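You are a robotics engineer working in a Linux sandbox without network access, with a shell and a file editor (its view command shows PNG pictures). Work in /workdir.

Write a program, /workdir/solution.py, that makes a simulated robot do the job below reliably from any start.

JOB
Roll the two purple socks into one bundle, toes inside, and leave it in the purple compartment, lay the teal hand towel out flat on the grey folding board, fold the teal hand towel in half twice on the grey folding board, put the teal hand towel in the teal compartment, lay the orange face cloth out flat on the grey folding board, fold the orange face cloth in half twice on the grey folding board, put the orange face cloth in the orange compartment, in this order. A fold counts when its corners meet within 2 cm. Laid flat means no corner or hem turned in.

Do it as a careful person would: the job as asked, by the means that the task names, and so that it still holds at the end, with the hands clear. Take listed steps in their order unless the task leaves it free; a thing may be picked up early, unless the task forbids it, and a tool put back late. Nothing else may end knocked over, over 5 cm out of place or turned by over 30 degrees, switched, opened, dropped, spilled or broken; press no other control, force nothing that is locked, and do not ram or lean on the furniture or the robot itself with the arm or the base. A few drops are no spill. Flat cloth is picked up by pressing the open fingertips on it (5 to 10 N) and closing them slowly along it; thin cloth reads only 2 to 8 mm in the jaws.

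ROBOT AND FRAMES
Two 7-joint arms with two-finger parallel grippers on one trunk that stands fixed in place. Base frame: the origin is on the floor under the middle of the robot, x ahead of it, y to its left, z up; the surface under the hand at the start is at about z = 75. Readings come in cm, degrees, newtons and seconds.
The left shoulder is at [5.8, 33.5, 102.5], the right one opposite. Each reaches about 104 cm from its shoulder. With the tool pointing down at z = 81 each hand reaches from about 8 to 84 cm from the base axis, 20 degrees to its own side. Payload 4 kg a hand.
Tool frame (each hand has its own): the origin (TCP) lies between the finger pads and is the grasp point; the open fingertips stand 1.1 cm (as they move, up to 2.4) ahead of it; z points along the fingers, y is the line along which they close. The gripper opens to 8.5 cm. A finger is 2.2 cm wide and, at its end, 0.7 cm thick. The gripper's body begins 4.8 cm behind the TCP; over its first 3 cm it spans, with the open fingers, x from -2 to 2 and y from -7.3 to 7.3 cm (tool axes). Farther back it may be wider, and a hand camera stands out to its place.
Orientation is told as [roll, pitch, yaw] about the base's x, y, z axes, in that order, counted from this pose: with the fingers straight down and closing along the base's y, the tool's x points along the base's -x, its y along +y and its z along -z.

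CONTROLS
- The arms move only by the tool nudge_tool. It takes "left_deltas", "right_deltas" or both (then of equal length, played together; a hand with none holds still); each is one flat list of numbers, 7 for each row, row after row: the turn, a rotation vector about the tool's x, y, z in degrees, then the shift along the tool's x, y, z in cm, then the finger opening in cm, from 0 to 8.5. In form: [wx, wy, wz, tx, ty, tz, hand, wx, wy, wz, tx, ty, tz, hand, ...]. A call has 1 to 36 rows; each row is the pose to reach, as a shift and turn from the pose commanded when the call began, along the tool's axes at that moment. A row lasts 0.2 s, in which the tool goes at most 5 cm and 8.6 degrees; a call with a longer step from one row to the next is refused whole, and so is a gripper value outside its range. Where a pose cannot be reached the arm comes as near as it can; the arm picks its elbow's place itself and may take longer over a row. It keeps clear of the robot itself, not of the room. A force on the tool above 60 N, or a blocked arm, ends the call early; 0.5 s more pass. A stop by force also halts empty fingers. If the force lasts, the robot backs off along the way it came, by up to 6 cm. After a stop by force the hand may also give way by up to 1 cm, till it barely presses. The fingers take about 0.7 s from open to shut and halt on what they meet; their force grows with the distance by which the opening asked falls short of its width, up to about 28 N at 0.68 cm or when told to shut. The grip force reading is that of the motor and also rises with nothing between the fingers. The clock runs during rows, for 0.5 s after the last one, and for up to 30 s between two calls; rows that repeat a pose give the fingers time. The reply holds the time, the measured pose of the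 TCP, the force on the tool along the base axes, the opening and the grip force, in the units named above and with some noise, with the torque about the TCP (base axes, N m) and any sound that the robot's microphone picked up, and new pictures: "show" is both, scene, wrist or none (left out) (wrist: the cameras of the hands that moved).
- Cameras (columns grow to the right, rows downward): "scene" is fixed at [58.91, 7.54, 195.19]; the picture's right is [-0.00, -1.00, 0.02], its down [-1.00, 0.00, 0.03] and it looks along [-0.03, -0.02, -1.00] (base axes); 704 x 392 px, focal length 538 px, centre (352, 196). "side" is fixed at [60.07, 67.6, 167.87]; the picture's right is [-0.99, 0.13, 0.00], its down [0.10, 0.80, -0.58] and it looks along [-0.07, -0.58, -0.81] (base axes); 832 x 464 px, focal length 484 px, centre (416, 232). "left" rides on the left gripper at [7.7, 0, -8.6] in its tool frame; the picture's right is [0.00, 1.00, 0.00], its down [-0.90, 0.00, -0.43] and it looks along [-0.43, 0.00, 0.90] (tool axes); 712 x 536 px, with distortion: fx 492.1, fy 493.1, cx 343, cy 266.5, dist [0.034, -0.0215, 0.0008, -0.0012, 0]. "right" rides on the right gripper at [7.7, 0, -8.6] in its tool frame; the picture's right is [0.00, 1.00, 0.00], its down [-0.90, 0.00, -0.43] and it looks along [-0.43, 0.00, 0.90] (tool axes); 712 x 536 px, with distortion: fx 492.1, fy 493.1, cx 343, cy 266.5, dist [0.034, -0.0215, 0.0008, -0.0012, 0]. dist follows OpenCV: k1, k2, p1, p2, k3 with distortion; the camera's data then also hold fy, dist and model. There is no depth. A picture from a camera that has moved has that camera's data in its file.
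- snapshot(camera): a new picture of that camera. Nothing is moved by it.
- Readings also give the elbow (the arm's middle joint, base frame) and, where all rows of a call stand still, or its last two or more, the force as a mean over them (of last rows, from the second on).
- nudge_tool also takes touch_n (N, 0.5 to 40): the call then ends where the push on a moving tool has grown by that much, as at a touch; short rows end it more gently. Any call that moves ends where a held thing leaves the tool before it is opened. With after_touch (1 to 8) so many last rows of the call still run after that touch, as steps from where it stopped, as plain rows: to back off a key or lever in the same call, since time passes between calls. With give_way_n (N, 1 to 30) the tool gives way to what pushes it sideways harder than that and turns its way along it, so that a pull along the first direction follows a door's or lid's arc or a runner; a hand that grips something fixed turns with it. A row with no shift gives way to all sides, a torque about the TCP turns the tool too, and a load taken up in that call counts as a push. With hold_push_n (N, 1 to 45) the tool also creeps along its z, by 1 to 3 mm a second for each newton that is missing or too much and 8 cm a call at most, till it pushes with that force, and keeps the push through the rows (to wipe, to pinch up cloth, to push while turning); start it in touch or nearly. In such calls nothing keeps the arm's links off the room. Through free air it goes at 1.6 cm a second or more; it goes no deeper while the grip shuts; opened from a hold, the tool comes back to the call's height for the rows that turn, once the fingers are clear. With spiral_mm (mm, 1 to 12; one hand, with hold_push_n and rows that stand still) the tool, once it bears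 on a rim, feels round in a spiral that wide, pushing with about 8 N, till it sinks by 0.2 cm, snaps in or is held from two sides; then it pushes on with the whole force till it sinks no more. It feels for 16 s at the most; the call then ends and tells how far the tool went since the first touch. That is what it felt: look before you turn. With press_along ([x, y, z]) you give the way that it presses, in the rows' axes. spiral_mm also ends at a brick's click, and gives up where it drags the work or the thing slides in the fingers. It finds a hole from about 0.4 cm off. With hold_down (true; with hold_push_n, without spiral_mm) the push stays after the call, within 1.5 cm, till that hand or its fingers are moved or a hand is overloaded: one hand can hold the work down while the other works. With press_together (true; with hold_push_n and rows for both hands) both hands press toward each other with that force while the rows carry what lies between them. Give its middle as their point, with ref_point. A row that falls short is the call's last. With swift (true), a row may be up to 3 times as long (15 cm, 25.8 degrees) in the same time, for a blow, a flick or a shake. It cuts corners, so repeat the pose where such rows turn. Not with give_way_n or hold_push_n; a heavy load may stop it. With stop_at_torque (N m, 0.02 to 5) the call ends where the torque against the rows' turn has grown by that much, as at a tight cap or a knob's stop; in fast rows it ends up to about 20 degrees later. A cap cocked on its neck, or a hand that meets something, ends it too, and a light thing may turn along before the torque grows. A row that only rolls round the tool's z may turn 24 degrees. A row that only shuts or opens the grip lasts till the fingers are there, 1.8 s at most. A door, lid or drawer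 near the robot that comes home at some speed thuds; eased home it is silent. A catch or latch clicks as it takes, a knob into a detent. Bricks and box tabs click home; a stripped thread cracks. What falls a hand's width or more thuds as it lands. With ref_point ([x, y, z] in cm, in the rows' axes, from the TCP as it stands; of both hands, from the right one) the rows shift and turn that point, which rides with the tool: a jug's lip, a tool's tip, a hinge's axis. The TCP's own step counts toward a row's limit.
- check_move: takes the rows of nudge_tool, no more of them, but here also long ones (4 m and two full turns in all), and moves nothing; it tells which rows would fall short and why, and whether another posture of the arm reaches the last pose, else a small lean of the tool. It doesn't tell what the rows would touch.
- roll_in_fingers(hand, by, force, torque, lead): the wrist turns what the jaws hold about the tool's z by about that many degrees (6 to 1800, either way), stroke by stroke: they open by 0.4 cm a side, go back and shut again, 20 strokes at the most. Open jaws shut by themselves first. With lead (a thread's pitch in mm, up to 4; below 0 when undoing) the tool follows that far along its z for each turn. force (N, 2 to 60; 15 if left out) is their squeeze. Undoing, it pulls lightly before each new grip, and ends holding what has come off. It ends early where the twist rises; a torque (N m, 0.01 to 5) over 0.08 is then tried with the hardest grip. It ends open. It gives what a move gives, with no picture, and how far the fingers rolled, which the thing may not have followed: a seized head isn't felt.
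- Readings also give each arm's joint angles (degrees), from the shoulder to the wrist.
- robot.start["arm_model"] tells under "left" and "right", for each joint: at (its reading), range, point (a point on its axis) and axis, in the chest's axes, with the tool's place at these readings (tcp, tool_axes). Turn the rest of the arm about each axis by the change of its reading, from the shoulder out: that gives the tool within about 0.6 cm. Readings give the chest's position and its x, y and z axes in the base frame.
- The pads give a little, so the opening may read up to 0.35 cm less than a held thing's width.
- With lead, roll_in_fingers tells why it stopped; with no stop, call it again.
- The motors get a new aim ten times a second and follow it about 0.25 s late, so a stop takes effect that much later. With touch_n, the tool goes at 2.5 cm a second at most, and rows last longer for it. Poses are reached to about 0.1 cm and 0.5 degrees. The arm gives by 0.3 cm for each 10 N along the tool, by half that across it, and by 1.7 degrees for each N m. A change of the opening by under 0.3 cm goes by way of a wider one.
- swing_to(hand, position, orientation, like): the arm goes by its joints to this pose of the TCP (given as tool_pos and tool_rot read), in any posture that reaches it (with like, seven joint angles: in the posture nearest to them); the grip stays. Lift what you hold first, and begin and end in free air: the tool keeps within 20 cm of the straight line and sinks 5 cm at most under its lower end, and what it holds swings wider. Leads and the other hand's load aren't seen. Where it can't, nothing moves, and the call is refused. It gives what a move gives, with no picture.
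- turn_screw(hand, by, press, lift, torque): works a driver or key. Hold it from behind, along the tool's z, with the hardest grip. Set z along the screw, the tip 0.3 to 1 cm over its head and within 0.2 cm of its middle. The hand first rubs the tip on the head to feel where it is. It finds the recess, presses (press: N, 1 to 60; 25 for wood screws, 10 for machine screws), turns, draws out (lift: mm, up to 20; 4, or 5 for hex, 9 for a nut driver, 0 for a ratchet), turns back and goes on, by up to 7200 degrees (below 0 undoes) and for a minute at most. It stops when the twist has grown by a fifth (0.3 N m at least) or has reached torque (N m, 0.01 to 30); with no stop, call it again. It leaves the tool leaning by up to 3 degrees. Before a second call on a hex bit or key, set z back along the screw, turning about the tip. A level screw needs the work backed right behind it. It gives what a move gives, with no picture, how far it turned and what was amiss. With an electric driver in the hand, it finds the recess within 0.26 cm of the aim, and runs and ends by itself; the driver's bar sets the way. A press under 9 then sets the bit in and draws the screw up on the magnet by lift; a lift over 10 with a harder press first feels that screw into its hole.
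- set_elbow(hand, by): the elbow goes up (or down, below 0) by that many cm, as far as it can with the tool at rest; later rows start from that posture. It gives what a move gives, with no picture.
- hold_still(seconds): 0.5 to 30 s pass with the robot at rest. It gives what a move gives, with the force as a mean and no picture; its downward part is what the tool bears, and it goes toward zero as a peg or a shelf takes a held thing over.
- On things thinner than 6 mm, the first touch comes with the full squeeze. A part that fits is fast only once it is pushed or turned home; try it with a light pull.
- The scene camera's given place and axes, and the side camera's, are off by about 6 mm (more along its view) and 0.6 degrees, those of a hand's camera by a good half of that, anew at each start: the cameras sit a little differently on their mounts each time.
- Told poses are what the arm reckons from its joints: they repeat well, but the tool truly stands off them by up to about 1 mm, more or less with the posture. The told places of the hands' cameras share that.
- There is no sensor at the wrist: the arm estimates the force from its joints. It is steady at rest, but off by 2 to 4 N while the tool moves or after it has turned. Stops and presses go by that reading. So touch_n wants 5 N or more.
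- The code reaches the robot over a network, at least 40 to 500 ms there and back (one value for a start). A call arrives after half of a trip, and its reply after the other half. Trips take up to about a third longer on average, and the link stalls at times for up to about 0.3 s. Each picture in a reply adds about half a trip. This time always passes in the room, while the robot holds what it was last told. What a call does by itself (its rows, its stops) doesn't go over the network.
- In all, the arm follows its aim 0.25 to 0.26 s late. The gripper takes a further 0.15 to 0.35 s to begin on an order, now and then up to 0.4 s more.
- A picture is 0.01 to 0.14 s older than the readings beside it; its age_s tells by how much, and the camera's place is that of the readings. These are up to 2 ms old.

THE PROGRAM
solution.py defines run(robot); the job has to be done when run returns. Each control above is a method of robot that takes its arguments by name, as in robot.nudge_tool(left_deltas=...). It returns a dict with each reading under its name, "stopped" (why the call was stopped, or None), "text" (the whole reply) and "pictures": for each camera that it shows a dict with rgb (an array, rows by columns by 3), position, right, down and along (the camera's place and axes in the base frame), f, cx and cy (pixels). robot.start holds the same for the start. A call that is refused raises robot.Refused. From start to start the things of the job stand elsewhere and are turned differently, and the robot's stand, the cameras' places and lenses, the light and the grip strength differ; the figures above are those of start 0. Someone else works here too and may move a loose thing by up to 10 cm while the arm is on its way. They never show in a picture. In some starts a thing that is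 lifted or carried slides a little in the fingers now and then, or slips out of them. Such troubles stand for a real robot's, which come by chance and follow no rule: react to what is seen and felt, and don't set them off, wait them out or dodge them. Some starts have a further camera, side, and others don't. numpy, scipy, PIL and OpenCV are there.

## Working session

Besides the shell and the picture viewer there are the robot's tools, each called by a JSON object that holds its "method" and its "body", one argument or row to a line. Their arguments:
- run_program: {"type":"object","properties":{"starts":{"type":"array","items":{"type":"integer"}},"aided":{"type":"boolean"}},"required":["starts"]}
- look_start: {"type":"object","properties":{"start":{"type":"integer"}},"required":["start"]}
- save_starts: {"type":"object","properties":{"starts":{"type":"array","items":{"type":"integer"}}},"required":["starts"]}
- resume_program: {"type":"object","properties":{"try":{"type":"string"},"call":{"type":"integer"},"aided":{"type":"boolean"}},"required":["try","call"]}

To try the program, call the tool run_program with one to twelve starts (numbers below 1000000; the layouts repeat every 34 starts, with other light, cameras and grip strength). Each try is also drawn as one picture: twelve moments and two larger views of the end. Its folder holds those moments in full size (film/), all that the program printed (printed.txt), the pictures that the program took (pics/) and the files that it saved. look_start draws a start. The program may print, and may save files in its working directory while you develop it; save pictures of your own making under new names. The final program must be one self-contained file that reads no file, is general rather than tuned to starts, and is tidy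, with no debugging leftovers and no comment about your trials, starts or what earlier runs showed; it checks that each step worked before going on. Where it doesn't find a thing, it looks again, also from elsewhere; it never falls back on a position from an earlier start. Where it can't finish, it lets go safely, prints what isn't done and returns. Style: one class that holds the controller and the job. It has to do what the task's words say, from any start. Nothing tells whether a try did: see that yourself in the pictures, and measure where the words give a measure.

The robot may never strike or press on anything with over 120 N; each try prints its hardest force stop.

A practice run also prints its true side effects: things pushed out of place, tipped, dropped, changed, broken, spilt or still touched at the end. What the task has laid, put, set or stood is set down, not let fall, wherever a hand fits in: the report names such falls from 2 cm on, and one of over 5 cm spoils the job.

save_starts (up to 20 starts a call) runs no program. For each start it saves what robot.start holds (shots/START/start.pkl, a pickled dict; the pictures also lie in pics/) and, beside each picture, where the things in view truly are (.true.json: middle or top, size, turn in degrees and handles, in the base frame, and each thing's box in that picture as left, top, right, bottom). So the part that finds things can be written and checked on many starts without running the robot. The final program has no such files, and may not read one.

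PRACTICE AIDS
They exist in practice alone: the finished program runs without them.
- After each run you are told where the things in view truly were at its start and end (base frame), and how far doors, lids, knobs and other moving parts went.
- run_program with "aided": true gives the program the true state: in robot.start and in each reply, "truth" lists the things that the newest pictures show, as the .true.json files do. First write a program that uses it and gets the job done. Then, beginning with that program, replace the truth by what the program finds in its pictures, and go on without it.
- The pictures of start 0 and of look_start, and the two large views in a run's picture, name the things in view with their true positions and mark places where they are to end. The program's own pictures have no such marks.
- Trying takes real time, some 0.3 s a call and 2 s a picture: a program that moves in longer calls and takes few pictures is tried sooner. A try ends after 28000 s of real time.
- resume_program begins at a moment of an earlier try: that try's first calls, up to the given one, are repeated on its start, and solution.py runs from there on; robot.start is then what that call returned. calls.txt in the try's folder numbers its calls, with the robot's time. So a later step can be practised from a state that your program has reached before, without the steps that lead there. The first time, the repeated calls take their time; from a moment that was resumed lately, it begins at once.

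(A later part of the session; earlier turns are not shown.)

{"method": "run_program", "body": {
  "starts": [12,13,14,15,17,18,19,20,22,25,28,33],
  "aided": true
}}

```text
start 12: the program ran to its end; ended at 824 s after 247 calls; force stops 0; side effects: none; picture: runs/008_start12/film.png
truly, at the start (base frame, cm): purple compartment top [58.9, -45.0, 75.5], turned -90.0 degrees; purple sock middle [64.7, 6.7, 76.5], its own corners (two of the hem, then the upper outer ends) [[51.5, -7.2, 76.8], [72.6, 2.5, 76.3], [73.6, 24.9, 76.4], [65.5, 24.9, 76.7]], the middle of its top edge [62.6, 5.3, 76.4], 100% lying open; purple sock middle [77.5, 0.7, 76.5], its own corners (two of the hem, then the upper outer ends) [[64.3, -13.2, 76.8], [85.4, -3.5, 76.3], [86.4, 18.9, 76.4], [78.3, 18.9, 76.7]], the middle of its top edge [75.4, -0.7, 76.4], 100% lying open; teal hand towel middle [77.6, 40.0, 77.1], its own corners [[65.7, 48.7, 76.2], [69.0, 30.9, 75.7], [83.9, 31.3, 79.9], [85.7, 49.4, 77.6]], 36% lying open; grey folding board top [68.5, 3.8, 76.2], turned -90.0 degrees; teal compartment top [76.1, -36.5, 75.5], turned -90.0 degrees; orange face cloth middle [59.0, 39.3, 77.0], its own corners [[63.7, 47.4, 81.5], [52.7, 48.2, 76.6], [54.2, 34.0, 80.9], [64.6, 30.8, 75.7]], 45% lying open; orange compartment top [58.9, -29.3, 75.5], turned -90.0 degrees; grey folding board middle [68.5, 3.8, 75.6], turned -90.0 degrees; cream wash tray middle [69.1, 39.9, 76.7], turned -88.0 degrees; wooden linen sorter middle [67.5, -36.5, 76.6], turned -90.0 degrees
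truly, at the end (base frame, cm): purple compartment top [58.9, -45.0, 75.5], turned -90.0 degrees; purple sock middle [69.9, 70.3, 77.2], its own corners (two of the hem, then the upper outer ends) [[62.8, 61.2, 76.1], [70.0, 73.2, 75.5], [61.5, 76.8, 80.2], [62.7, 71.0, 80.9]], the middle of its top edge [75.3, 68.4, 76.2], 64% lying open; purple sock middle [57.5, -66.1, 77.8], its own corners (two of the hem, then the upper outer ends) [[49.8, -59.1, 75.1], [60.4, -71.6, 82.7], [60.2, -61.9, 77.5], [54.3, -63.0, 76.6]], the middle of its top edge [58.5, -65.9, 78.8], 43% lying open; teal hand towel middle [62.8, 3.4, 76.9], its own corners [[72.2, 23.6, 76.5], [51.7, 23.2, 76.5], [50.4, -15.5, 76.7], [72.5, -15.4, 76.6]], 88% lying open; grey folding board top [68.6, 3.8, 76.2], turned -90.0 degrees; teal compartment top [76.1, -36.5, 75.5], turned -90.0 degrees; orange face cloth middle [58.5, -30.0, 76.9], its own corners [[52.2, -24.4, 76.3], [53.4, -22.8, 76.0], [51.5, -27.6, 77.4], [52.7, -23.8, 77.0]], 29% lying open; orange compartment top [58.9, -29.3, 75.5], turned -90.0 degrees; grey folding board middle [68.6, 3.8, 75.6], turned -90.0 degrees; cream wash tray middle [69.1, 39.9, 76.7], turned -88.0 degrees; wooden linen sorter middle [67.5, -36.5, 76.6], turned -90.0 degrees

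start 13: the program ran to its end; ended at 657 s after 217 calls; force stops 0; side effects: none; picture: runs/008_start13/film.png
truly, at the start (base frame, cm): purple compartment top [53.9, -50.0, 75.5], turned -90.0 degrees; purple sock middle [59.7, 1.7, 76.5], its own corners (two of the hem, then the upper outer ends) [[46.5, -12.2, 76.8], [67.6, -2.5, 76.3], [68.6, 19.9, 76.4], [60.5, 19.9, 76.7]], the middle of its top edge [57.6, 0.3, 76.4], 100% lying open; purple sock middle [72.5, -4.3, 76.5], its own corners (two of the hem, then the upper outer ends) [[59.3, -18.2, 76.8], [80.4, -8.5, 76.3], [81.4, 13.9, 76.4], [73.3, 13.9, 76.7]], the middle of its top edge [70.4, -5.7, 76.4], 100% lying open; teal hand towel middle [71.0, 34.4, 77.1], its own corners [[59.8, 44.0, 76.2], [61.8, 26.0, 75.7], [76.7, 25.2, 79.9], [79.9, 43.2, 77.6]], 36% lying open; grey folding board top [63.5, -1.2, 76.2], turned -90.0 degrees; teal compartment top [71.1, -41.5, 75.5], turned -90.0 degrees; orange face cloth middle [52.5, 35.2, 77.0], its own corners [[57.7, 42.8, 81.5], [46.9, 44.5, 76.6], [47.3, 30.2, 80.9], [57.4, 26.2, 75.7]], 44% lying open; orange compartment top [53.9, -34.3, 75.5], turned -90.0 degrees; cream wash tray middle [62.6, 34.9, 76.7], turned -92.0 degrees; grey folding board middle [63.5, -1.2, 75.6], turned -90.0 degrees
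truly, at the end (base frame, cm): purple compartment top [53.9, -50.0, 75.5], turned -90.0 degrees; purple sock middle [60.5, 65.3, 81.1], its own corners (two of the hem, then the upper outer ends) [[60.5, 61.5, 79.2], [60.8, 66.9, 80.3], [53.7, 70.3, 79.5], [53.3, 65.2, 80.1]], the middle of its top edge [61.5, 61.0, 83.5], 32% lying open; purple sock middle [50.7, -73.2, 77.8], its own corners (two of the hem, then the upper outer ends) [[39.5, -71.9, 75.3], [51.3, -76.2, 83.6], [57.5, -73.5, 76.4], [53.0, -69.7, 76.9]], the middle of its top edge [52.8, -72.3, 79.2], 39% lying open; teal hand towel middle [65.4, -6.2, 77.8], its own corners [[52.0, 11.7, 79.3], [57.6, -9.5, 76.5], [73.9, -20.7, 76.5], [72.6, -16.8, 76.9]], 40% lying open; grey folding board top [64.1, -1.5, 76.2], turned -91.0 degrees; teal compartment top [71.1, -41.5, 75.5], turned -90.0 degrees; orange face cloth middle [54.7, 6.9, 77.5], its own corners [[48.2, 11.7, 78.1], [48.8, 13.0, 77.5], [49.0, 11.5, 77.1], [48.1, 11.5, 76.5]], 27% lying open; orange compartment top [53.9, -34.3, 75.5], turned -90.0 degrees; grey folding board middle [64.1, -1.5, 75.6], turned -91.0 degrees; cream wash tray middle [62.6, 34.9, 76.7], turned -92.0 degrees; folded grey t-shirt middle [52.1, 70.0, 78.1], turned -89.0 degrees; folded grey t-shirt middle [51.6, 69.4, 76.0], turned -91.0 degrees

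start 14: the program ran to its end; ended at 779 s after 238 calls; force stops 0; side effects: none; picture: runs/008_start14/film.png
truly, at the start (base frame, cm): purple compartment top [43.9, -45.0, 75.5], turned -90.0 degrees; purple sock middle [49.7, 6.7, 76.5], its own corners (two of the hem, then the upper outer ends) [[36.5, -7.2, 76.8], [57.6, 2.5, 76.3], [58.6, 24.9, 76.4], [50.5, 24.9, 76.7]], the middle of its top edge [47.6, 5.3, 76.4], 100% lying open; purple sock middle [62.5, 0.7, 76.5], its own corners (two of the hem, then the upper outer ends) [[49.3, -13.2, 76.8], [70.4, -3.5, 76.3], [71.4, 18.9, 76.4], [63.3, 18.9, 76.7]], the middle of its top edge [60.4, -0.7, 76.4], 100% lying open; teal hand towel middle [59.0, 38.0, 77.1], its own corners [[47.2, 46.8, 76.2], [50.4, 29.0, 75.7], [65.3, 29.2, 79.9], [67.3, 47.4, 77.6]], 36% lying open; grey folding board top [53.5, 3.8, 76.2], turned -90.0 degrees; teal compartment top [61.1, -36.5, 75.5], turned -90.0 degrees; orange face cloth middle [40.5, 37.5, 77.0], its own corners [[45.2, 45.5, 81.5], [34.2, 46.4, 76.6], [35.6, 32.2, 80.9], [45.9, 28.9, 75.7]], 44% lying open; orange compartment top [43.9, -29.3, 75.5], turned -90.0 degrees; cream wash tray middle [50.6, 38.0, 76.7], turned -88.0 degrees; grey folding board middle [53.5, 3.8, 75.6], turned -90.0 degrees; wooden linen sorter middle [52.5, -36.5, 76.6], turned -90.0 degrees
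truly, at the end (base frame, cm): purple compartment top [43.9, -45.0, 75.5], turned -90.0 degrees; purple sock middle [50.6, 71.5, 80.5], its own corners (two of the hem, then the upper outer ends) [[48.9, 64.7, 76.7], [54.0, 75.8, 78.4], [45.1, 78.6, 79.4], [44.3, 71.9, 80.0]], the middle of its top edge [52.1, 70.4, 81.3], 41% lying open; purple sock middle [41.5, -66.9, 77.7], its own corners (two of the hem, then the upper outer ends) [[29.9, -67.5, 75.1], [43.6, -71.7, 81.0], [46.2, -61.8, 76.9], [40.8, -63.7, 76.7]], the middle of its top edge [43.1, -65.7, 78.8], 44% lying open; teal hand towel middle [46.8, 2.5, 77.0], its own corners [[52.3, -11.2, 76.6], [35.5, -15.8, 76.8], [35.2, 21.6, 76.5], [58.0, 20.1, 77.1]], 79% lying open; grey folding board top [53.5, 3.8, 76.2], turned -90.0 degrees; teal compartment top [61.1, -36.5, 75.5], turned -90.0 degrees; orange face cloth middle [43.8, -29.6, 76.9], its own corners [[38.2, -22.9, 75.9], [37.0, -25.8, 77.6], [38.7, -24.1, 77.2], [38.7, -22.8, 77.2]], 27% lying open; orange compartment top [43.9, -29.3, 75.5], turned -90.0 degrees; grey folding board middle [53.5, 3.8, 75.6], turned -90.0 degrees; cream wash tray middle [50.6, 38.0, 76.7], turned -88.0 degrees; wooden linen sorter middle [52.5, -36.5, 76.6], turned -90.0 degrees

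start 15: the program ran to its end; ended at 643 s after 199 calls; force stops 0; side effects: none; picture: runs/008_start15/film.png
truly, at the start (base frame, cm): purple compartment top [53.9, -45.0, 75.5], turned -90.0 degrees; purple sock middle [59.7, 6.7, 76.5], its own corners (two of the hem, then the upper outer ends) [[46.5, -7.2, 76.8], [67.6, 2.5, 76.3], [68.6, 24.9, 76.4], [60.5, 24.9, 76.7]], the middle of its top edge [57.6, 5.3, 76.4], 100% lying open; purple sock middle [72.5, 0.7, 76.5], its own corners (two of the hem, then the upper outer ends) [[59.3, -13.2, 76.8], [80.4, -3.5, 76.3], [81.4, 18.9, 76.4], [73.3, 18.9, 76.7]], the middle of its top edge [70.4, -0.7, 76.4], 100% lying open; teal hand towel middle [70.6, 37.5, 77.1], its own corners [[58.7, 46.4, 76.2], [62.0, 28.6, 75.7], [76.9, 28.8, 79.9], [78.8, 46.9, 77.6]], 36% lying open; grey folding board top [63.5, 3.8, 76.2], turned -90.0 degrees; teal compartment top [71.1, -36.5, 75.5], turned -90.0 degrees; orange face cloth middle [52.0, 37.1, 77.0], its own corners [[56.7, 45.1, 81.5], [45.8, 46.0, 76.6], [47.2, 31.8, 80.9], [57.5, 28.5, 75.7]], 45% lying open; orange compartment top [53.9, -29.3, 75.5], turned -90.0 degrees; cream wash tray middle [62.1, 37.5, 76.7], turned -88.0 degrees; grey folding board middle [63.5, 3.8, 75.6], turned -90.0 degrees; wooden linen sorter middle [62.5, -36.5, 76.6], turned -90.0 degrees
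truly, at the end (base frame, cm): purple compartment top [53.9, -45.0, 75.5], turned -90.0 degrees; purple sock middle [62.2, 70.6, 79.8], its own corners (two of the hem, then the upper outer ends) [[59.3, 64.5, 76.5], [63.2, 71.5, 75.1], [56.1, 77.5, 79.4], [55.6, 71.7, 80.8]], the middle of its top edge [63.8, 66.7, 81.7], 41% lying open; purple sock middle [51.1, -66.8, 78.1], its own corners (two of the hem, then the upper outer ends) [[42.8, -60.0, 75.1], [48.0, -69.2, 83.0], [56.9, -66.8, 76.4], [52.4, -63.8, 76.4]], the middle of its top edge [53.8, -65.7, 79.1], 39% lying open; teal hand towel middle [71.2, -37.4, 76.8], its own corners [[66.1, -26.8, 76.5], [66.1, -26.5, 75.9], [64.2, -30.6, 77.0], [66.2, -27.4, 77.1]], 28% lying open; grey folding board top [63.5, 3.8, 76.2], turned -90.0 degrees; teal compartment top [71.1, -36.5, 75.5], turned -90.0 degrees; orange face cloth middle [52.9, -29.4, 76.9], its own corners [[46.5, -23.6, 75.9], [47.3, -24.7, 77.9], [46.8, -23.6, 77.0], [47.9, -23.1, 76.5]], 26% lying open; orange compartment top [53.9, -29.3, 75.5], turned -90.0 degrees; wooden linen sorter middle [62.5, -36.5, 76.6], turned -90.0 degrees; cream wash tray middle [62.1, 37.5, 76.7], turned -88.0 degrees; grey folding board middle [63.5, 3.8, 75.6], turned -90.0 degrees; purple end cap middle [68.0, -64.0, 77.4], turned -90.0 degrees; folded grey t-shirt middle [52.1, 75.0, 78.1], turned -89.0 degrees; folded grey t-shirt middle [51.6, 74.4, 76.0], turned -91.0 degrees

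start 17: the program ran to its end; ended at 685 s after 234 calls; force stops 0; side effects: none; picture: runs/008_start17/film.png
truly, at the start (base frame, cm): purple compartment top [53.9, -50.0, 75.5], turned -90.0 degrees; purple sock middle [59.0, 1.4, 76.5], its own corners (two of the hem, then the upper outer ends) [[46.0, -12.7, 76.8], [66.9, -2.7, 76.3], [67.6, 19.7, 76.4], [59.5, 19.6, 76.7]], the middle of its top edge [57.0, 0.0, 76.4], 100% lying open; purple sock middle [71.9, -4.4, 76.5], its own corners (two of the hem, then the upper outer ends) [[58.8, -18.5, 76.8], [79.8, -8.6, 76.3], [80.5, 13.8, 76.4], [72.4, 13.7, 76.7]], the middle of its top edge [69.8, -5.9, 76.4], 100% lying open; teal hand towel middle [72.5, 35.2, 77.1], its own corners [[60.7, 44.1, 76.2], [63.8, 26.3, 75.7], [78.7, 26.4, 79.9], [80.8, 44.6, 77.6]], 36% lying open; grey folding board top [62.8, -1.5, 76.2], turned -89.0 degrees; teal compartment top [71.1, -41.5, 75.5], turned -90.0 degrees; orange face cloth middle [53.9, 34.9, 77.0], its own corners [[58.7, 42.8, 81.5], [47.7, 43.8, 76.6], [49.0, 29.6, 80.9], [59.3, 26.2, 75.7]], 45% lying open; orange compartment top [53.9, -34.3, 75.5], turned -90.0 degrees; grey folding board middle [62.8, -1.5, 75.6], turned -89.0 degrees; wooden linen sorter middle [62.5, -41.5, 76.6], turned -90.0 degrees; cream wash tray middle [64.0, 35.3, 76.7], turned -89.0 degrees
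truly, at the end (base frame, cm): purple compartment top [53.9, -50.0, 75.5], turned -90.0 degrees; purple sock middle [58.5, 65.0, 80.5], its own corners (two of the hem, then the upper outer ends) [[55.4, 59.7, 75.2], [62.0, 69.2, 79.3], [52.9, 72.0, 79.9], [52.5, 68.8, 80.1]], the middle of its top edge [60.0, 64.0, 81.8], 36% lying open; purple sock middle [52.3, -71.9, 78.2], its own corners (two of the hem, then the upper outer ends) [[44.5, -65.5, 75.1], [54.0, -76.0, 83.9], [57.3, -71.0, 76.4], [52.1, -68.7, 77.0]], the middle of its top edge [53.0, -72.7, 78.4], 35% lying open; teal hand towel middle [62.3, -2.8, 78.9], its own corners [[65.0, -2.3, 76.5], [66.6, -3.8, 80.2], [62.5, 14.8, 77.7], [65.8, 2.8, 76.5]], 29% lying open; grey folding board top [62.8, -1.5, 76.2], turned -89.0 degrees; teal compartment top [71.1, -41.5, 75.5], turned -90.0 degrees; orange face cloth middle [56.3, -5.6, 77.5], its own corners [[62.2, -2.1, 76.5], [48.6, 8.3, 77.4], [61.4, 0.5, 76.5], [60.5, -22.2, 76.8]], 42% lying open; orange compartment top [53.9, -34.3, 75.5], turned -90.0 degrees; grey folding board middle [62.8, -1.5, 75.6], turned -89.0 degrees; wooden linen sorter middle [62.5, -41.5, 76.6], turned -90.0 degrees; cream wash tray middle [64.0, 35.3, 76.7], turned -89.0 degrees

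start 18: the program ran to its end; ended at 707 s after 221 calls; force stops 0; side effects: none; picture: runs/008_start18/film.png
truly, at the start (base frame, cm): purple compartment top [43.9, -40.0, 75.5], turned -90.0 degrees; purple sock middle [49.7, 11.7, 76.5], its own corners (two of the hem, then the upper outer ends) [[36.5, -2.2, 76.8], [57.6, 7.5, 76.3], [58.6, 29.9, 76.4], [50.5, 29.9, 76.7]], the middle of its top edge [47.6, 10.3, 76.4], 100% lying open; purple sock middle [62.5, 5.7, 76.5], its own corners (two of the hem, then the upper outer ends) [[49.3, -8.2, 76.8], [70.4, 1.5, 76.3], [71.4, 23.9, 76.4], [63.3, 23.9, 76.7]], the middle of its top edge [60.4, 4.3, 76.4], 100% lying open; teal hand towel middle [62.7, 45.2, 77.1], its own corners [[51.1, 54.3, 76.2], [53.9, 36.5, 75.7], [68.8, 36.3, 79.9], [71.2, 54.3, 77.6]], 36% lying open; grey folding board top [53.5, 8.8, 76.2], turned -90.0 degrees; teal compartment top [61.1, -31.5, 75.5], turned -90.0 degrees; orange face cloth middle [44.2, 45.3, 77.0], its own corners [[49.1, 53.1, 81.5], [38.2, 54.4, 76.6], [39.1, 40.1, 80.9], [49.4, 36.5, 75.7]], 44% lying open; orange compartment top [43.9, -24.3, 75.5], turned -90.0 degrees; cream wash tray middle [54.3, 45.4, 76.7], turned -90.0 degrees; grey folding board middle [53.5, 8.8, 75.6], turned -90.0 degrees
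truly, at the end (base frame, cm): purple compartment top [43.9, -40.0, 75.5], turned -90.0 degrees; purple sock middle [52.4, 75.3, 79.1], its own corners (two of the hem, then the upper outer ends) [[48.6, 69.6, 76.1], [53.2, 77.6, 75.1], [48.2, 84.3, 79.4], [46.6, 78.2, 80.8]], the middle of its top edge [54.9, 71.6, 79.9], 48% lying open; purple sock middle [40.9, -62.0, 77.6], its own corners (two of the hem, then the upper outer ends) [[29.5, -62.2, 75.1], [46.2, -65.8, 82.3], [46.2, -57.9, 77.8], [40.6, -57.0, 76.8]], the middle of its top edge [43.0, -60.0, 78.9], 41% lying open; teal hand towel middle [47.8, 12.2, 77.0], its own corners [[57.1, 23.9, 76.5], [62.3, 10.1, 76.5], [37.1, -3.9, 77.9], [50.0, 11.6, 76.5]], 66% lying open; grey folding board top [53.5, 8.8, 76.2], turned -90.0 degrees; teal compartment top [61.1, -31.5, 75.5], turned -90.0 degrees; orange face cloth middle [43.3, -24.3, 76.9], its own corners [[36.8, -18.4, 76.0], [36.8, -19.9, 78.5], [38.0, -18.3, 77.5], [38.0, -18.2, 76.9]], 26% lying open; orange compartment top [43.9, -24.3, 75.5], turned -90.0 degrees; grey folding board middle [53.5, 8.8, 75.6], turned -90.0 degrees; cream wash tray middle [54.3, 45.4, 76.7], turned -90.0 degrees; wooden linen sorter middle [52.5, -31.5, 76.6], turned -90.0 degrees

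start 19: the program ran to its end; ended at 538 s after 169 calls; force stops 0; side effects: none; picture: runs/008_start19/film.png
truly, at the start (base frame, cm): purple compartment top [53.9, -35.0, 75.5], turned -90.0 degrees; purple sock middle [59.7, 16.7, 76.5], its own corners (two of the hem, then the upper outer ends) [[46.5, 2.8, 76.8], [67.6, 12.5, 76.3], [68.6, 34.9, 76.4], [60.5, 34.9, 76.7]], the middle of its top edge [57.6, 15.3, 76.4], 100% lying open; purple sock middle [72.5, 10.7, 76.5], its own corners (two of the hem, then the upper outer ends) [[59.3, -3.2, 76.8], [80.4, 6.5, 76.3], [81.4, 28.9, 76.4], [73.3, 28.9, 76.7]], the middle of its top edge [70.4, 9.3, 76.4], 100% lying open; teal hand towel middle [70.4, 49.7, 77.1], its own corners [[59.0, 59.1, 76.2], [61.4, 41.2, 75.7], [76.3, 40.7, 79.9], [79.1, 58.7, 77.6]], 36% lying open; grey folding board top [63.5, 13.8, 76.2], turned -90.0 degrees; teal compartment top [71.1, -26.5, 75.5], turned -90.0 degrees; orange face cloth middle [51.9, 50.1, 77.0], its own corners [[56.9, 57.9, 81.5], [46.0, 59.3, 76.6], [46.7, 45.0, 80.9], [56.9, 41.3, 75.7]], 45% lying open; orange compartment top [53.9, -19.3, 75.5], turned -90.0 degrees; cream wash tray middle [62.0, 50.1, 76.7], turned -91.0 degrees; folded grey t-shirt middle [52.1, 85.0, 78.1], turned -89.0 degrees; folded grey t-shirt middle [51.6, 84.4, 76.0], turned -91.0 degrees; yellow t-shirt middle [27.7, 81.0, 77.2], its own corners (two of the hem, then the upper outer ends) [[22.6, 78.7, 75.3], [28.1, 81.6, 75.2], [30.9, 74.8, 75.1], [23.3, 92.5, 75.1]], the middle of its top edge [32.2, 84.5, 75.2], 22% lying open; grey folding board middle [63.5, 13.8, 75.6], turned -90.0 degrees
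truly, at the end (base frame, cm): purple compartment top [53.9, -35.0, 75.5], turned -90.0 degrees; purple sock middle [62.0, 80.0, 79.2], its own corners (two of the hem, then the upper outer ends) [[56.9, 74.4, 75.1], [64.2, 83.3, 75.8], [57.2, 88.3, 79.3], [55.9, 82.4, 80.3]], the middle of its top edge [62.9, 76.9, 81.1], 46% lying open; purple sock middle [52.6, -56.4, 77.7], its own corners (two of the hem, then the upper outer ends) [[44.8, -52.0, 75.3], [57.0, -62.2, 79.8], [55.8, -51.7, 76.4], [50.0, -52.2, 76.5]], the middle of its top edge [52.8, -58.3, 77.6], 42% lying open; teal hand towel middle [70.7, -28.3, 76.9], its own corners [[66.4, -16.3, 75.9], [65.8, -18.0, 77.0], [65.3, -19.1, 77.2], [63.9, -21.0, 77.4]], 28% lying open; grey folding board top [63.5, 13.8, 76.2], turned -90.0 degrees; teal compartment top [71.1, -26.5, 75.5], turned -90.0 degrees; orange face cloth middle [57.2, 10.0, 77.1], its own corners [[68.2, 7.0, 76.7], [49.8, 20.9, 77.8], [49.2, 21.0, 76.5], [49.9, -3.3, 77.2]], 60% lying open; orange compartment top [53.9, -19.3, 75.5], turned -90.0 degrees; grey folding board middle [63.5, 13.8, 75.6], turned -90.0 degrees; wooden linen sorter middle [62.5, -26.5, 76.6], turned -90.0 degrees; cream wash tray middle [62.0, 50.1, 76.7], turned -91.0 degrees

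start 20: the program ran to its end; ended at 809 s after 239 calls; force stops 0; side effects: none; picture: runs/008_start20/film.png
truly, at the start (base frame, cm): purple compartment top [58.9, -50.0, 75.5], turned -90.0 degrees; purple sock middle [64.7, 1.7, 76.5], its own corners (two of the hem, then the upper outer ends) [[51.5, -12.2, 76.8], [72.6, -2.5, 76.3], [73.6, 19.9, 76.4], [65.5, 19.9, 76.7]], the middle of its top edge [62.6, 0.3, 76.4], 100% lying open; purple sock middle [77.5, -4.3, 76.5], its own corners (two of the hem, then the upper outer ends) [[64.3, -18.2, 76.8], [85.4, -8.5, 76.3], [86.4, 13.9, 76.4], [78.3, 13.9, 76.7]], the middle of its top edge [75.4, -5.7, 76.4], 100% lying open; teal hand towel middle [75.4, 34.2, 77.1], its own corners [[63.1, 42.4, 76.2], [67.2, 24.8, 75.7], [82.1, 25.8, 79.9], [83.1, 44.0, 77.6]], 36% lying open; grey folding board top [68.5, -1.2, 76.2], turned -90.0 degrees; teal compartment top [76.1, -41.5, 75.5], turned -90.0 degrees; orange face cloth middle [56.9, 32.7, 77.0], its own corners [[61.1, 41.0, 81.5], [50.2, 41.3, 76.6], [52.3, 27.2, 80.9], [62.8, 24.4, 75.7]], 44% lying open; orange compartment top [58.9, -34.3, 75.5], turned -90.0 degrees; cream wash tray middle [66.9, 33.7, 76.7], turned -85.0 degrees; grey folding board middle [68.5, -1.2, 75.6], turned -90.0 degrees; wooden linen sorter middle [67.5, -41.5, 76.6], turned -90.0 degrees
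truly, at the end (base frame, cm): purple compartment top [58.9, -50.0, 75.5], turned -90.0 degrees; purple sock middle [67.1, 64.1, 79.3], its own corners (two of the hem, then the upper outer ends) [[61.5, 60.1, 77.1], [71.9, 66.8, 75.1], [64.7, 72.3, 80.0], [61.6, 66.6, 80.1]], the middle of its top edge [68.5, 61.4, 78.9], 37% lying open; purple sock middle [57.0, -70.9, 78.0], its own corners (two of the hem, then the upper outer ends) [[48.1, -65.7, 75.4], [60.0, -76.5, 83.1], [60.4, -67.1, 76.7], [54.4, -66.5, 76.5]], the middle of its top edge [59.1, -70.8, 78.7], 42% lying open; teal hand towel middle [76.5, -19.9, 78.0], its own corners [[68.9, -12.8, 76.5], [70.1, -10.6, 77.0], [66.6, -15.6, 76.5], [70.0, -12.0, 77.5]], 30% lying open; grey folding board top [68.5, -1.2, 76.2], turned -90.0 degrees; teal compartment top [76.1, -41.5, 75.5], turned -90.0 degrees; orange face cloth middle [60.1, 3.1, 77.2], its own corners [[74.8, 13.8, 76.9], [51.4, 10.1, 76.5], [53.9, -12.2, 76.9], [53.7, 10.2, 78.8]], 50% lying open; orange compartment top [58.9, -34.3, 75.5], turned -90.0 degrees; grey folding board middle [68.5, -1.2, 75.6], turned -90.0 degrees; cream wash tray middle [66.9, 33.7, 76.7], turned -85.0 degrees; wooden linen sorter middle [67.5, -41.5, 76.6], turned -90.0 degrees

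start 22: the program ran to its end; ended at 548 s after 161 calls; force stops 0; side effects: none; picture: runs/008_start22/film.png
truly, at the start (base frame, cm): purple compartment top [53.9, -45.0, 75.5], turned -90.0 degrees; purple sock middle [59.7, 6.7, 76.5], its own corners (two of the hem, then the upper outer ends) [[46.5, -7.2, 76.8], [67.6, 2.5, 76.3], [68.6, 24.9, 76.4], [60.5, 24.9, 76.7]], the middle of its top edge [57.6, 5.3, 76.4], 100% lying open; purple sock middle [72.5, 0.7, 76.5], its own corners (two of the hem, then the upper outer ends) [[59.3, -13.2, 76.8], [80.4, -3.5, 76.3], [81.4, 18.9, 76.4], [73.3, 18.9, 76.7]], the middle of its top edge [70.4, -0.7, 76.4], 100% lying open; teal hand towel middle [71.4, 37.8, 77.1], its own corners [[59.8, 46.8, 76.2], [62.6, 29.0, 75.7], [77.5, 28.9, 79.9], [79.9, 47.0, 77.6]], 35% lying open; grey folding board top [63.5, 3.8, 76.2], turned -90.0 degrees; teal compartment top [71.1, -36.5, 75.5], turned -90.0 degrees; orange face cloth middle [52.9, 37.7, 77.0], its own corners [[57.7, 45.6, 81.5], [46.8, 46.8, 76.6], [47.9, 32.5, 80.9], [58.1, 29.0, 75.7]], 45% lying open; orange compartment top [53.9, -29.3, 75.5], turned -90.0 degrees; cream wash tray middle [63.0, 37.9, 76.7], turned -90.0 degrees; grey folding board middle [63.5, 3.8, 75.6], turned -90.0 degrees; wooden linen sorter middle [62.5, -36.5, 76.6], turned -90.0 degrees; folded grey t-shirt middle [52.1, 75.0, 78.1], turned -89.0 degrees
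truly, at the end (base frame, cm): purple compartment top [53.9, -45.0, 75.5], turned -90.0 degrees; purple sock middle [63.0, 70.3, 79.0], its own corners (two of the hem, then the upper outer ends) [[58.0, 65.3, 77.2], [63.5, 72.9, 77.0], [59.1, 77.8, 79.3], [58.9, 72.7, 82.6]], the middle of its top edge [64.2, 67.7, 78.9], 41% lying open; purple sock middle [50.9, -67.0, 78.0], its own corners (two of the hem, then the upper outer ends) [[43.4, -63.2, 75.3], [54.5, -71.8, 78.3], [56.8, -62.7, 76.8], [50.9, -61.7, 76.9]], the middle of its top edge [51.9, -67.8, 79.8], 37% lying open; teal hand towel middle [57.5, 4.6, 76.7], its own corners [[67.9, 25.9, 77.0], [44.1, 22.0, 76.4], [48.5, -16.8, 76.9], [68.1, -13.7, 77.1]], 91% lying open; grey folding board top [63.5, 3.8, 76.2], turned -90.0 degrees; teal compartment top [71.1, -36.5, 75.5], turned -90.0 degrees; orange face cloth middle [53.2, 37.7, 76.9], its own corners [[60.6, 45.6, 80.7], [46.8, 46.8, 76.5], [47.9, 32.5, 80.8], [58.2, 29.0, 75.6]], 50% lying open; orange compartment top [53.9, -29.3, 75.5], turned -90.0 degrees; grey folding board middle [63.5, 3.8, 75.6], turned -90.0 degrees; cream wash tray middle [63.0, 37.9, 76.7], turned -90.0 degrees; wooden linen sorter middle [62.5, -36.5, 76.6], turned -90.0 degrees

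start 25: the program ran to its end; ended at 796 s after 271 calls; force stops 0; side effects: none; picture: runs/008_start25/film.png
truly, at the start (base frame, cm): purple compartment top [53.9, -50.0, 75.5], turned -90.0 degrees; purple sock middle [59.7, 1.7, 76.5], its own corners (two of the hem, then the upper outer ends) [[46.5, -12.2, 76.8], [67.6, -2.5, 76.3], [68.6, 19.9, 76.4], [60.5, 19.9, 76.7]], the middle of its top edge [57.6, 0.3, 76.4], 100% lying open; purple sock middle [72.5, -4.3, 76.5], its own corners (two of the hem, then the upper outer ends) [[59.3, -18.2, 76.8], [80.4, -8.5, 76.3], [81.4, 13.9, 76.4], [73.3, 13.9, 76.7]], the middle of its top edge [70.4, -5.7, 76.4], 100% lying open; teal hand towel middle [69.9, 33.9, 77.1], its own corners [[58.3, 43.0, 76.2], [61.1, 25.2, 75.7], [76.0, 25.0, 79.9], [78.4, 43.1, 77.6]], 36% lying open; grey folding board top [63.5, -1.2, 76.2], turned -90.0 degrees; teal compartment top [71.1, -41.5, 75.5], turned -90.0 degrees; orange face cloth middle [51.4, 33.9, 77.0], its own corners [[56.3, 41.8, 81.5], [45.4, 43.0, 76.6], [46.4, 28.7, 80.9], [56.6, 25.2, 75.7]], 44% lying open; orange compartment top [53.9, -34.3, 75.5], turned -90.0 degrees; cream wash tray middle [61.5, 34.1, 76.7], turned -90.0 degrees; grey folding board middle [63.5, -1.2, 75.6], turned -90.0 degrees
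truly, at the end (base frame, cm): purple compartment top [53.9, -50.0, 75.5], turned -90.0 degrees; purple sock middle [60.4, 66.6, 80.7], its own corners (two of the hem, then the upper outer ends) [[58.7, 59.6, 76.9], [63.9, 71.6, 79.2], [56.6, 75.5, 79.3], [53.9, 69.1, 79.9]], the middle of its top edge [61.6, 65.4, 80.9], 40% lying open; purple sock middle [51.6, -71.9, 77.8], its own corners (two of the hem, then the upper outer ends) [[43.8, -66.7, 75.1], [53.9, -77.3, 80.1], [54.7, -70.0, 78.1], [55.2, -67.5, 76.4]], the middle of its top edge [53.6, -71.5, 78.9], 37% lying open; teal hand towel middle [61.3, -9.2, 77.5], its own corners [[67.2, -7.3, 78.3], [72.0, 1.4, 76.5], [73.5, -19.7, 76.5], [61.0, -15.1, 76.5]], 35% lying open; grey folding board top [63.4, -1.2, 76.2], turned -90.0 degrees; teal compartment top [71.1, -41.5, 75.5], turned -90.0 degrees; orange face cloth middle [61.1, -0.8, 77.8], its own corners [[48.6, 11.6, 76.7], [49.9, -12.3, 78.4], [70.8, -13.4, 77.0], [73.7, 11.0, 76.5]], 94% lying open; orange compartment top [53.9, -34.3, 75.5], turned -90.0 degrees; grey folding board middle [63.4, -1.2, 75.6], turned -90.0 degrees; cream wash tray middle [61.5, 34.1, 76.7], turned -90.0 degrees; wooden linen sorter middle [62.5, -41.5, 76.6], turned -90.0 degrees

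start 28: the program ran to its end; ended at 433 s after 150 calls; force stops 0; side effects: none; picture: runs/008_start28/film.png
truly, at the start (base frame, cm): purple compartment top [48.9, -45.0, 75.5], turned -90.0 degrees; purple sock middle [54.0, 6.8, 76.5], its own corners (two of the hem, then the upper outer ends) [[41.0, -7.3, 76.8], [61.9, 2.8, 76.3], [62.5, 25.2, 76.4], [54.4, 25.0, 76.7]], the middle of its top edge [51.9, 5.4, 76.4], 100% lying open; purple sock middle [66.9, 1.1, 76.5], its own corners (two of the hem, then the upper outer ends) [[53.9, -13.1, 76.8], [74.8, -3.0, 76.3], [75.4, 19.4, 76.4], [67.3, 19.3, 76.7]], the middle of its top edge [64.8, -0.4, 76.4], 100% lying open; teal hand towel middle [66.9, 39.7, 77.1], its own corners [[55.0, 48.4, 76.2], [58.4, 30.6, 75.7], [73.3, 31.0, 79.9], [75.1, 49.1, 77.6]], 36% lying open; grey folding board top [57.8, 4.0, 76.2], turned -89.0 degrees; teal compartment top [66.1, -36.5, 75.5], turned -90.0 degrees; orange face cloth middle [48.4, 39.0, 77.0], its own corners [[53.0, 47.1, 81.5], [42.1, 47.9, 76.6], [43.5, 33.7, 80.9], [53.9, 30.5, 75.7]], 44% lying open; orange compartment top [48.9, -29.3, 75.5], turned -90.0 degrees; cream wash tray middle [58.5, 39.6, 76.7], turned -88.0 degrees; grey folding board middle [57.8, 4.0, 75.6], turned -89.0 degrees; wooden linen sorter middle [57.5, -36.5, 76.6], turned -90.0 degrees; folded grey t-shirt middle [47.1, 75.0, 78.1], turned -89.0 degrees; folded grey t-shirt middle [46.6, 74.4, 76.0], turned -91.0 degrees
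truly, at the end (base frame, cm): purple compartment top [48.9, -45.0, 75.5], turned -90.0 degrees; purple sock middle [54.1, 70.6, 80.9], its own corners (two of the hem, then the upper outer ends) [[50.9, 64.9, 77.5], [56.6, 72.2, 79.2], [47.7, 76.0, 79.3], [48.1, 70.6, 80.2]], the middle of its top edge [57.0, 68.1, 82.2], 40% lying open; purple sock middle [46.8, -66.8, 78.0], its own corners (two of the hem, then the upper outer ends) [[37.8, -61.9, 75.1], [47.6, -72.5, 79.4], [53.6, -65.6, 76.4], [49.9, -61.4, 77.1]], the middle of its top edge [48.8, -66.7, 79.9], 43% lying open; teal hand towel middle [66.4, -40.9, 77.0], its own corners [[60.4, -30.6, 75.9], [61.6, -32.2, 76.5], [61.2, -31.0, 77.0], [59.0, -33.4, 76.7]], 28% lying open; grey folding board top [57.8, 4.0, 76.2], turned -89.0 degrees; teal compartment top [66.1, -36.5, 75.5], turned -90.0 degrees; orange face cloth middle [48.7, -30.0, 76.9], its own corners [[42.1, -22.6, 76.0], [43.8, -22.8, 77.2], [45.3, -23.8, 77.1], [43.3, -25.7, 77.0]], 30% lying open; orange compartment top [48.9, -29.3, 75.5], turned -90.0 degrees; wooden linen sorter middle [57.5, -36.5, 76.6], turned -90.0 degrees; cream wash tray middle [58.5, 39.6, 76.7], turned -88.0 degrees; purple end cap middle [63.0, -64.0, 77.4], turned -90.0 degrees; air diffuser middle [50.0, -64.0, 76.9], turned -90.0 degrees; bristle barrel middle [63.0, -73.0, 81.2], turned -90.0 degrees; mica sleeve middle [50.0, -73.0, 80.0], turned -90.0 degrees; folded grey t-shirt middle [47.1, 75.0, 78.1], turned -89.0 degrees; folded grey t-shirt middle [46.6, 74.4, 76.0], turned -91.0 degrees

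start 33: the program ran to its end; ended at 439 s after 150 calls; force stops 0; side effects: none; picture: runs/008_start33/film.png
truly, at the start (base frame, cm): purple compartment top [53.9, -40.0, 75.5], turned -90.0 degrees; purple sock middle [59.7, 11.7, 76.5], its own corners (two of the hem, then the upper outer ends) [[46.5, -2.2, 76.8], [67.6, 7.5, 76.3], [68.6, 29.9, 76.4], [60.5, 29.9, 76.7]], the middle of its top edge [57.6, 10.3, 76.4], 100% lying open; purple sock middle [72.5, 5.7, 76.5], its own corners (two of the hem, then the upper outer ends) [[59.3, -8.2, 76.8], [80.4, 1.5, 76.3], [81.4, 23.9, 76.4], [73.3, 23.9, 76.7]], the middle of its top edge [70.4, 4.3, 76.4], 100% lying open; teal hand towel middle [70.0, 43.0, 77.1], its own corners [[59.0, 52.9, 76.2], [60.5, 34.9, 75.7], [75.4, 33.7, 79.9], [79.1, 51.5, 77.6]], 36% lying open; grey folding board top [63.5, 8.8, 76.2], turned -90.0 degrees; teal compartment top [71.1, -31.5, 75.5], turned -90.0 degrees; orange face cloth middle [51.5, 44.3, 77.0], its own corners [[56.9, 51.8, 81.5], [46.1, 53.8, 76.6], [46.1, 39.5, 80.9], [56.1, 35.2, 75.7]], 45% lying open; orange compartment top [53.9, -24.3, 75.5], turned -90.0 degrees; cream wash tray middle [61.6, 43.8, 76.7], turned -94.0 degrees; grey folding board middle [63.5, 8.8, 75.6], turned -90.0 degrees
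truly, at the end (base frame, cm): purple compartment top [53.9, -40.0, 75.5], turned -90.0 degrees; purple sock middle [60.5, 77.0, 80.9], its own corners (two of the hem, then the upper outer ends) [[60.3, 70.4, 78.5], [64.1, 79.2, 77.7], [55.4, 81.4, 79.3], [56.1, 76.1, 82.2]], the middle of its top edge [60.3, 74.4, 83.9], 35% lying open; purple sock middle [50.8, -61.5, 77.6], its own corners (two of the hem, then the upper outer ends) [[40.5, -56.9, 75.2], [48.6, -66.8, 80.6], [56.8, -60.6, 76.4], [52.6, -57.3, 76.7]], the middle of its top edge [53.9, -59.3, 80.0], 45% lying open; teal hand towel middle [61.5, 9.3, 76.5], its own corners [[73.5, -11.1, 76.5], [49.2, -10.0, 77.3], [48.1, 28.1, 76.5], [72.4, 28.7, 76.9]], 97% lying open; grey folding board top [63.5, 8.8, 76.2], turned -90.0 degrees; teal compartment top [71.1, -31.5, 75.5], turned -90.0 degrees; orange face cloth middle [51.8, 44.3, 76.9], its own corners [[59.5, 51.9, 81.0], [46.1, 53.8, 76.5], [46.1, 39.5, 80.9], [56.1, 35.2, 75.6]], 50% lying open; orange compartment top [53.9, -24.3, 75.5], turned -90.0 degrees; cream wash tray middle [61.6, 43.8, 76.7], turned -94.0 degrees; grey folding board middle [63.5, 8.8, 75.6], turned -90.0 degrees; wooden linen sorter middle [62.5, -31.5, 76.6], turned -90.0 degrees
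```

```bash
cd /workdir; ls; ls dev; ls runs | tail -20; wc -l dev/*.py
```

```text
__pycache__
dev
pics
runs
shots
solution.py
start0
a_head.py
ana.py
b_arm.py
build.sh
c_see.py
crop.py
d_socks.py
dev.py
e5.py
e6.py
e_cloth.py
fake.py
mont.py
old
pinches.py
plans.py
sheet.py
t_corner.py
t_corner2.py
t_corner3.py
t_fake.py
t_pair.py
t_spot.py
truth.py
v1.py
v2.py
007_start19
007_start2
007_start23
007_start30
007_start5
007_start7
007_start8
007_start9
008_start12
008_start13
008_start14
008_start15
008_start17
008_start18
008_start19
008_start20
008_start22
008_start25
008_start28
008_start33
  137 dev/a_head.py
   11 dev/ana.py
  192 dev/b_arm.py
  262 dev/c_see.py
   13 dev/crop.py
  114 dev/d_socks.py
   69 dev/dev.py
   29 dev/e5.py
   44 dev/e6.py
  307 dev/e_cloth.py
   45 dev/fake.py
   13 dev/mont.py
   14 dev/pinches.py
   18 dev/plans.py
   15 dev/sheet.py
   25 dev/t_corner.py
   12 dev/t_corner2.py
   18 dev/t_corner3.py
   16 dev/t_fake.py
   18 dev/t_pair.py
   13 dev/t_spot.py
   11 dev/truth.py
   43 dev/v1.py
   22 dev/v2.py
 1461 total
```

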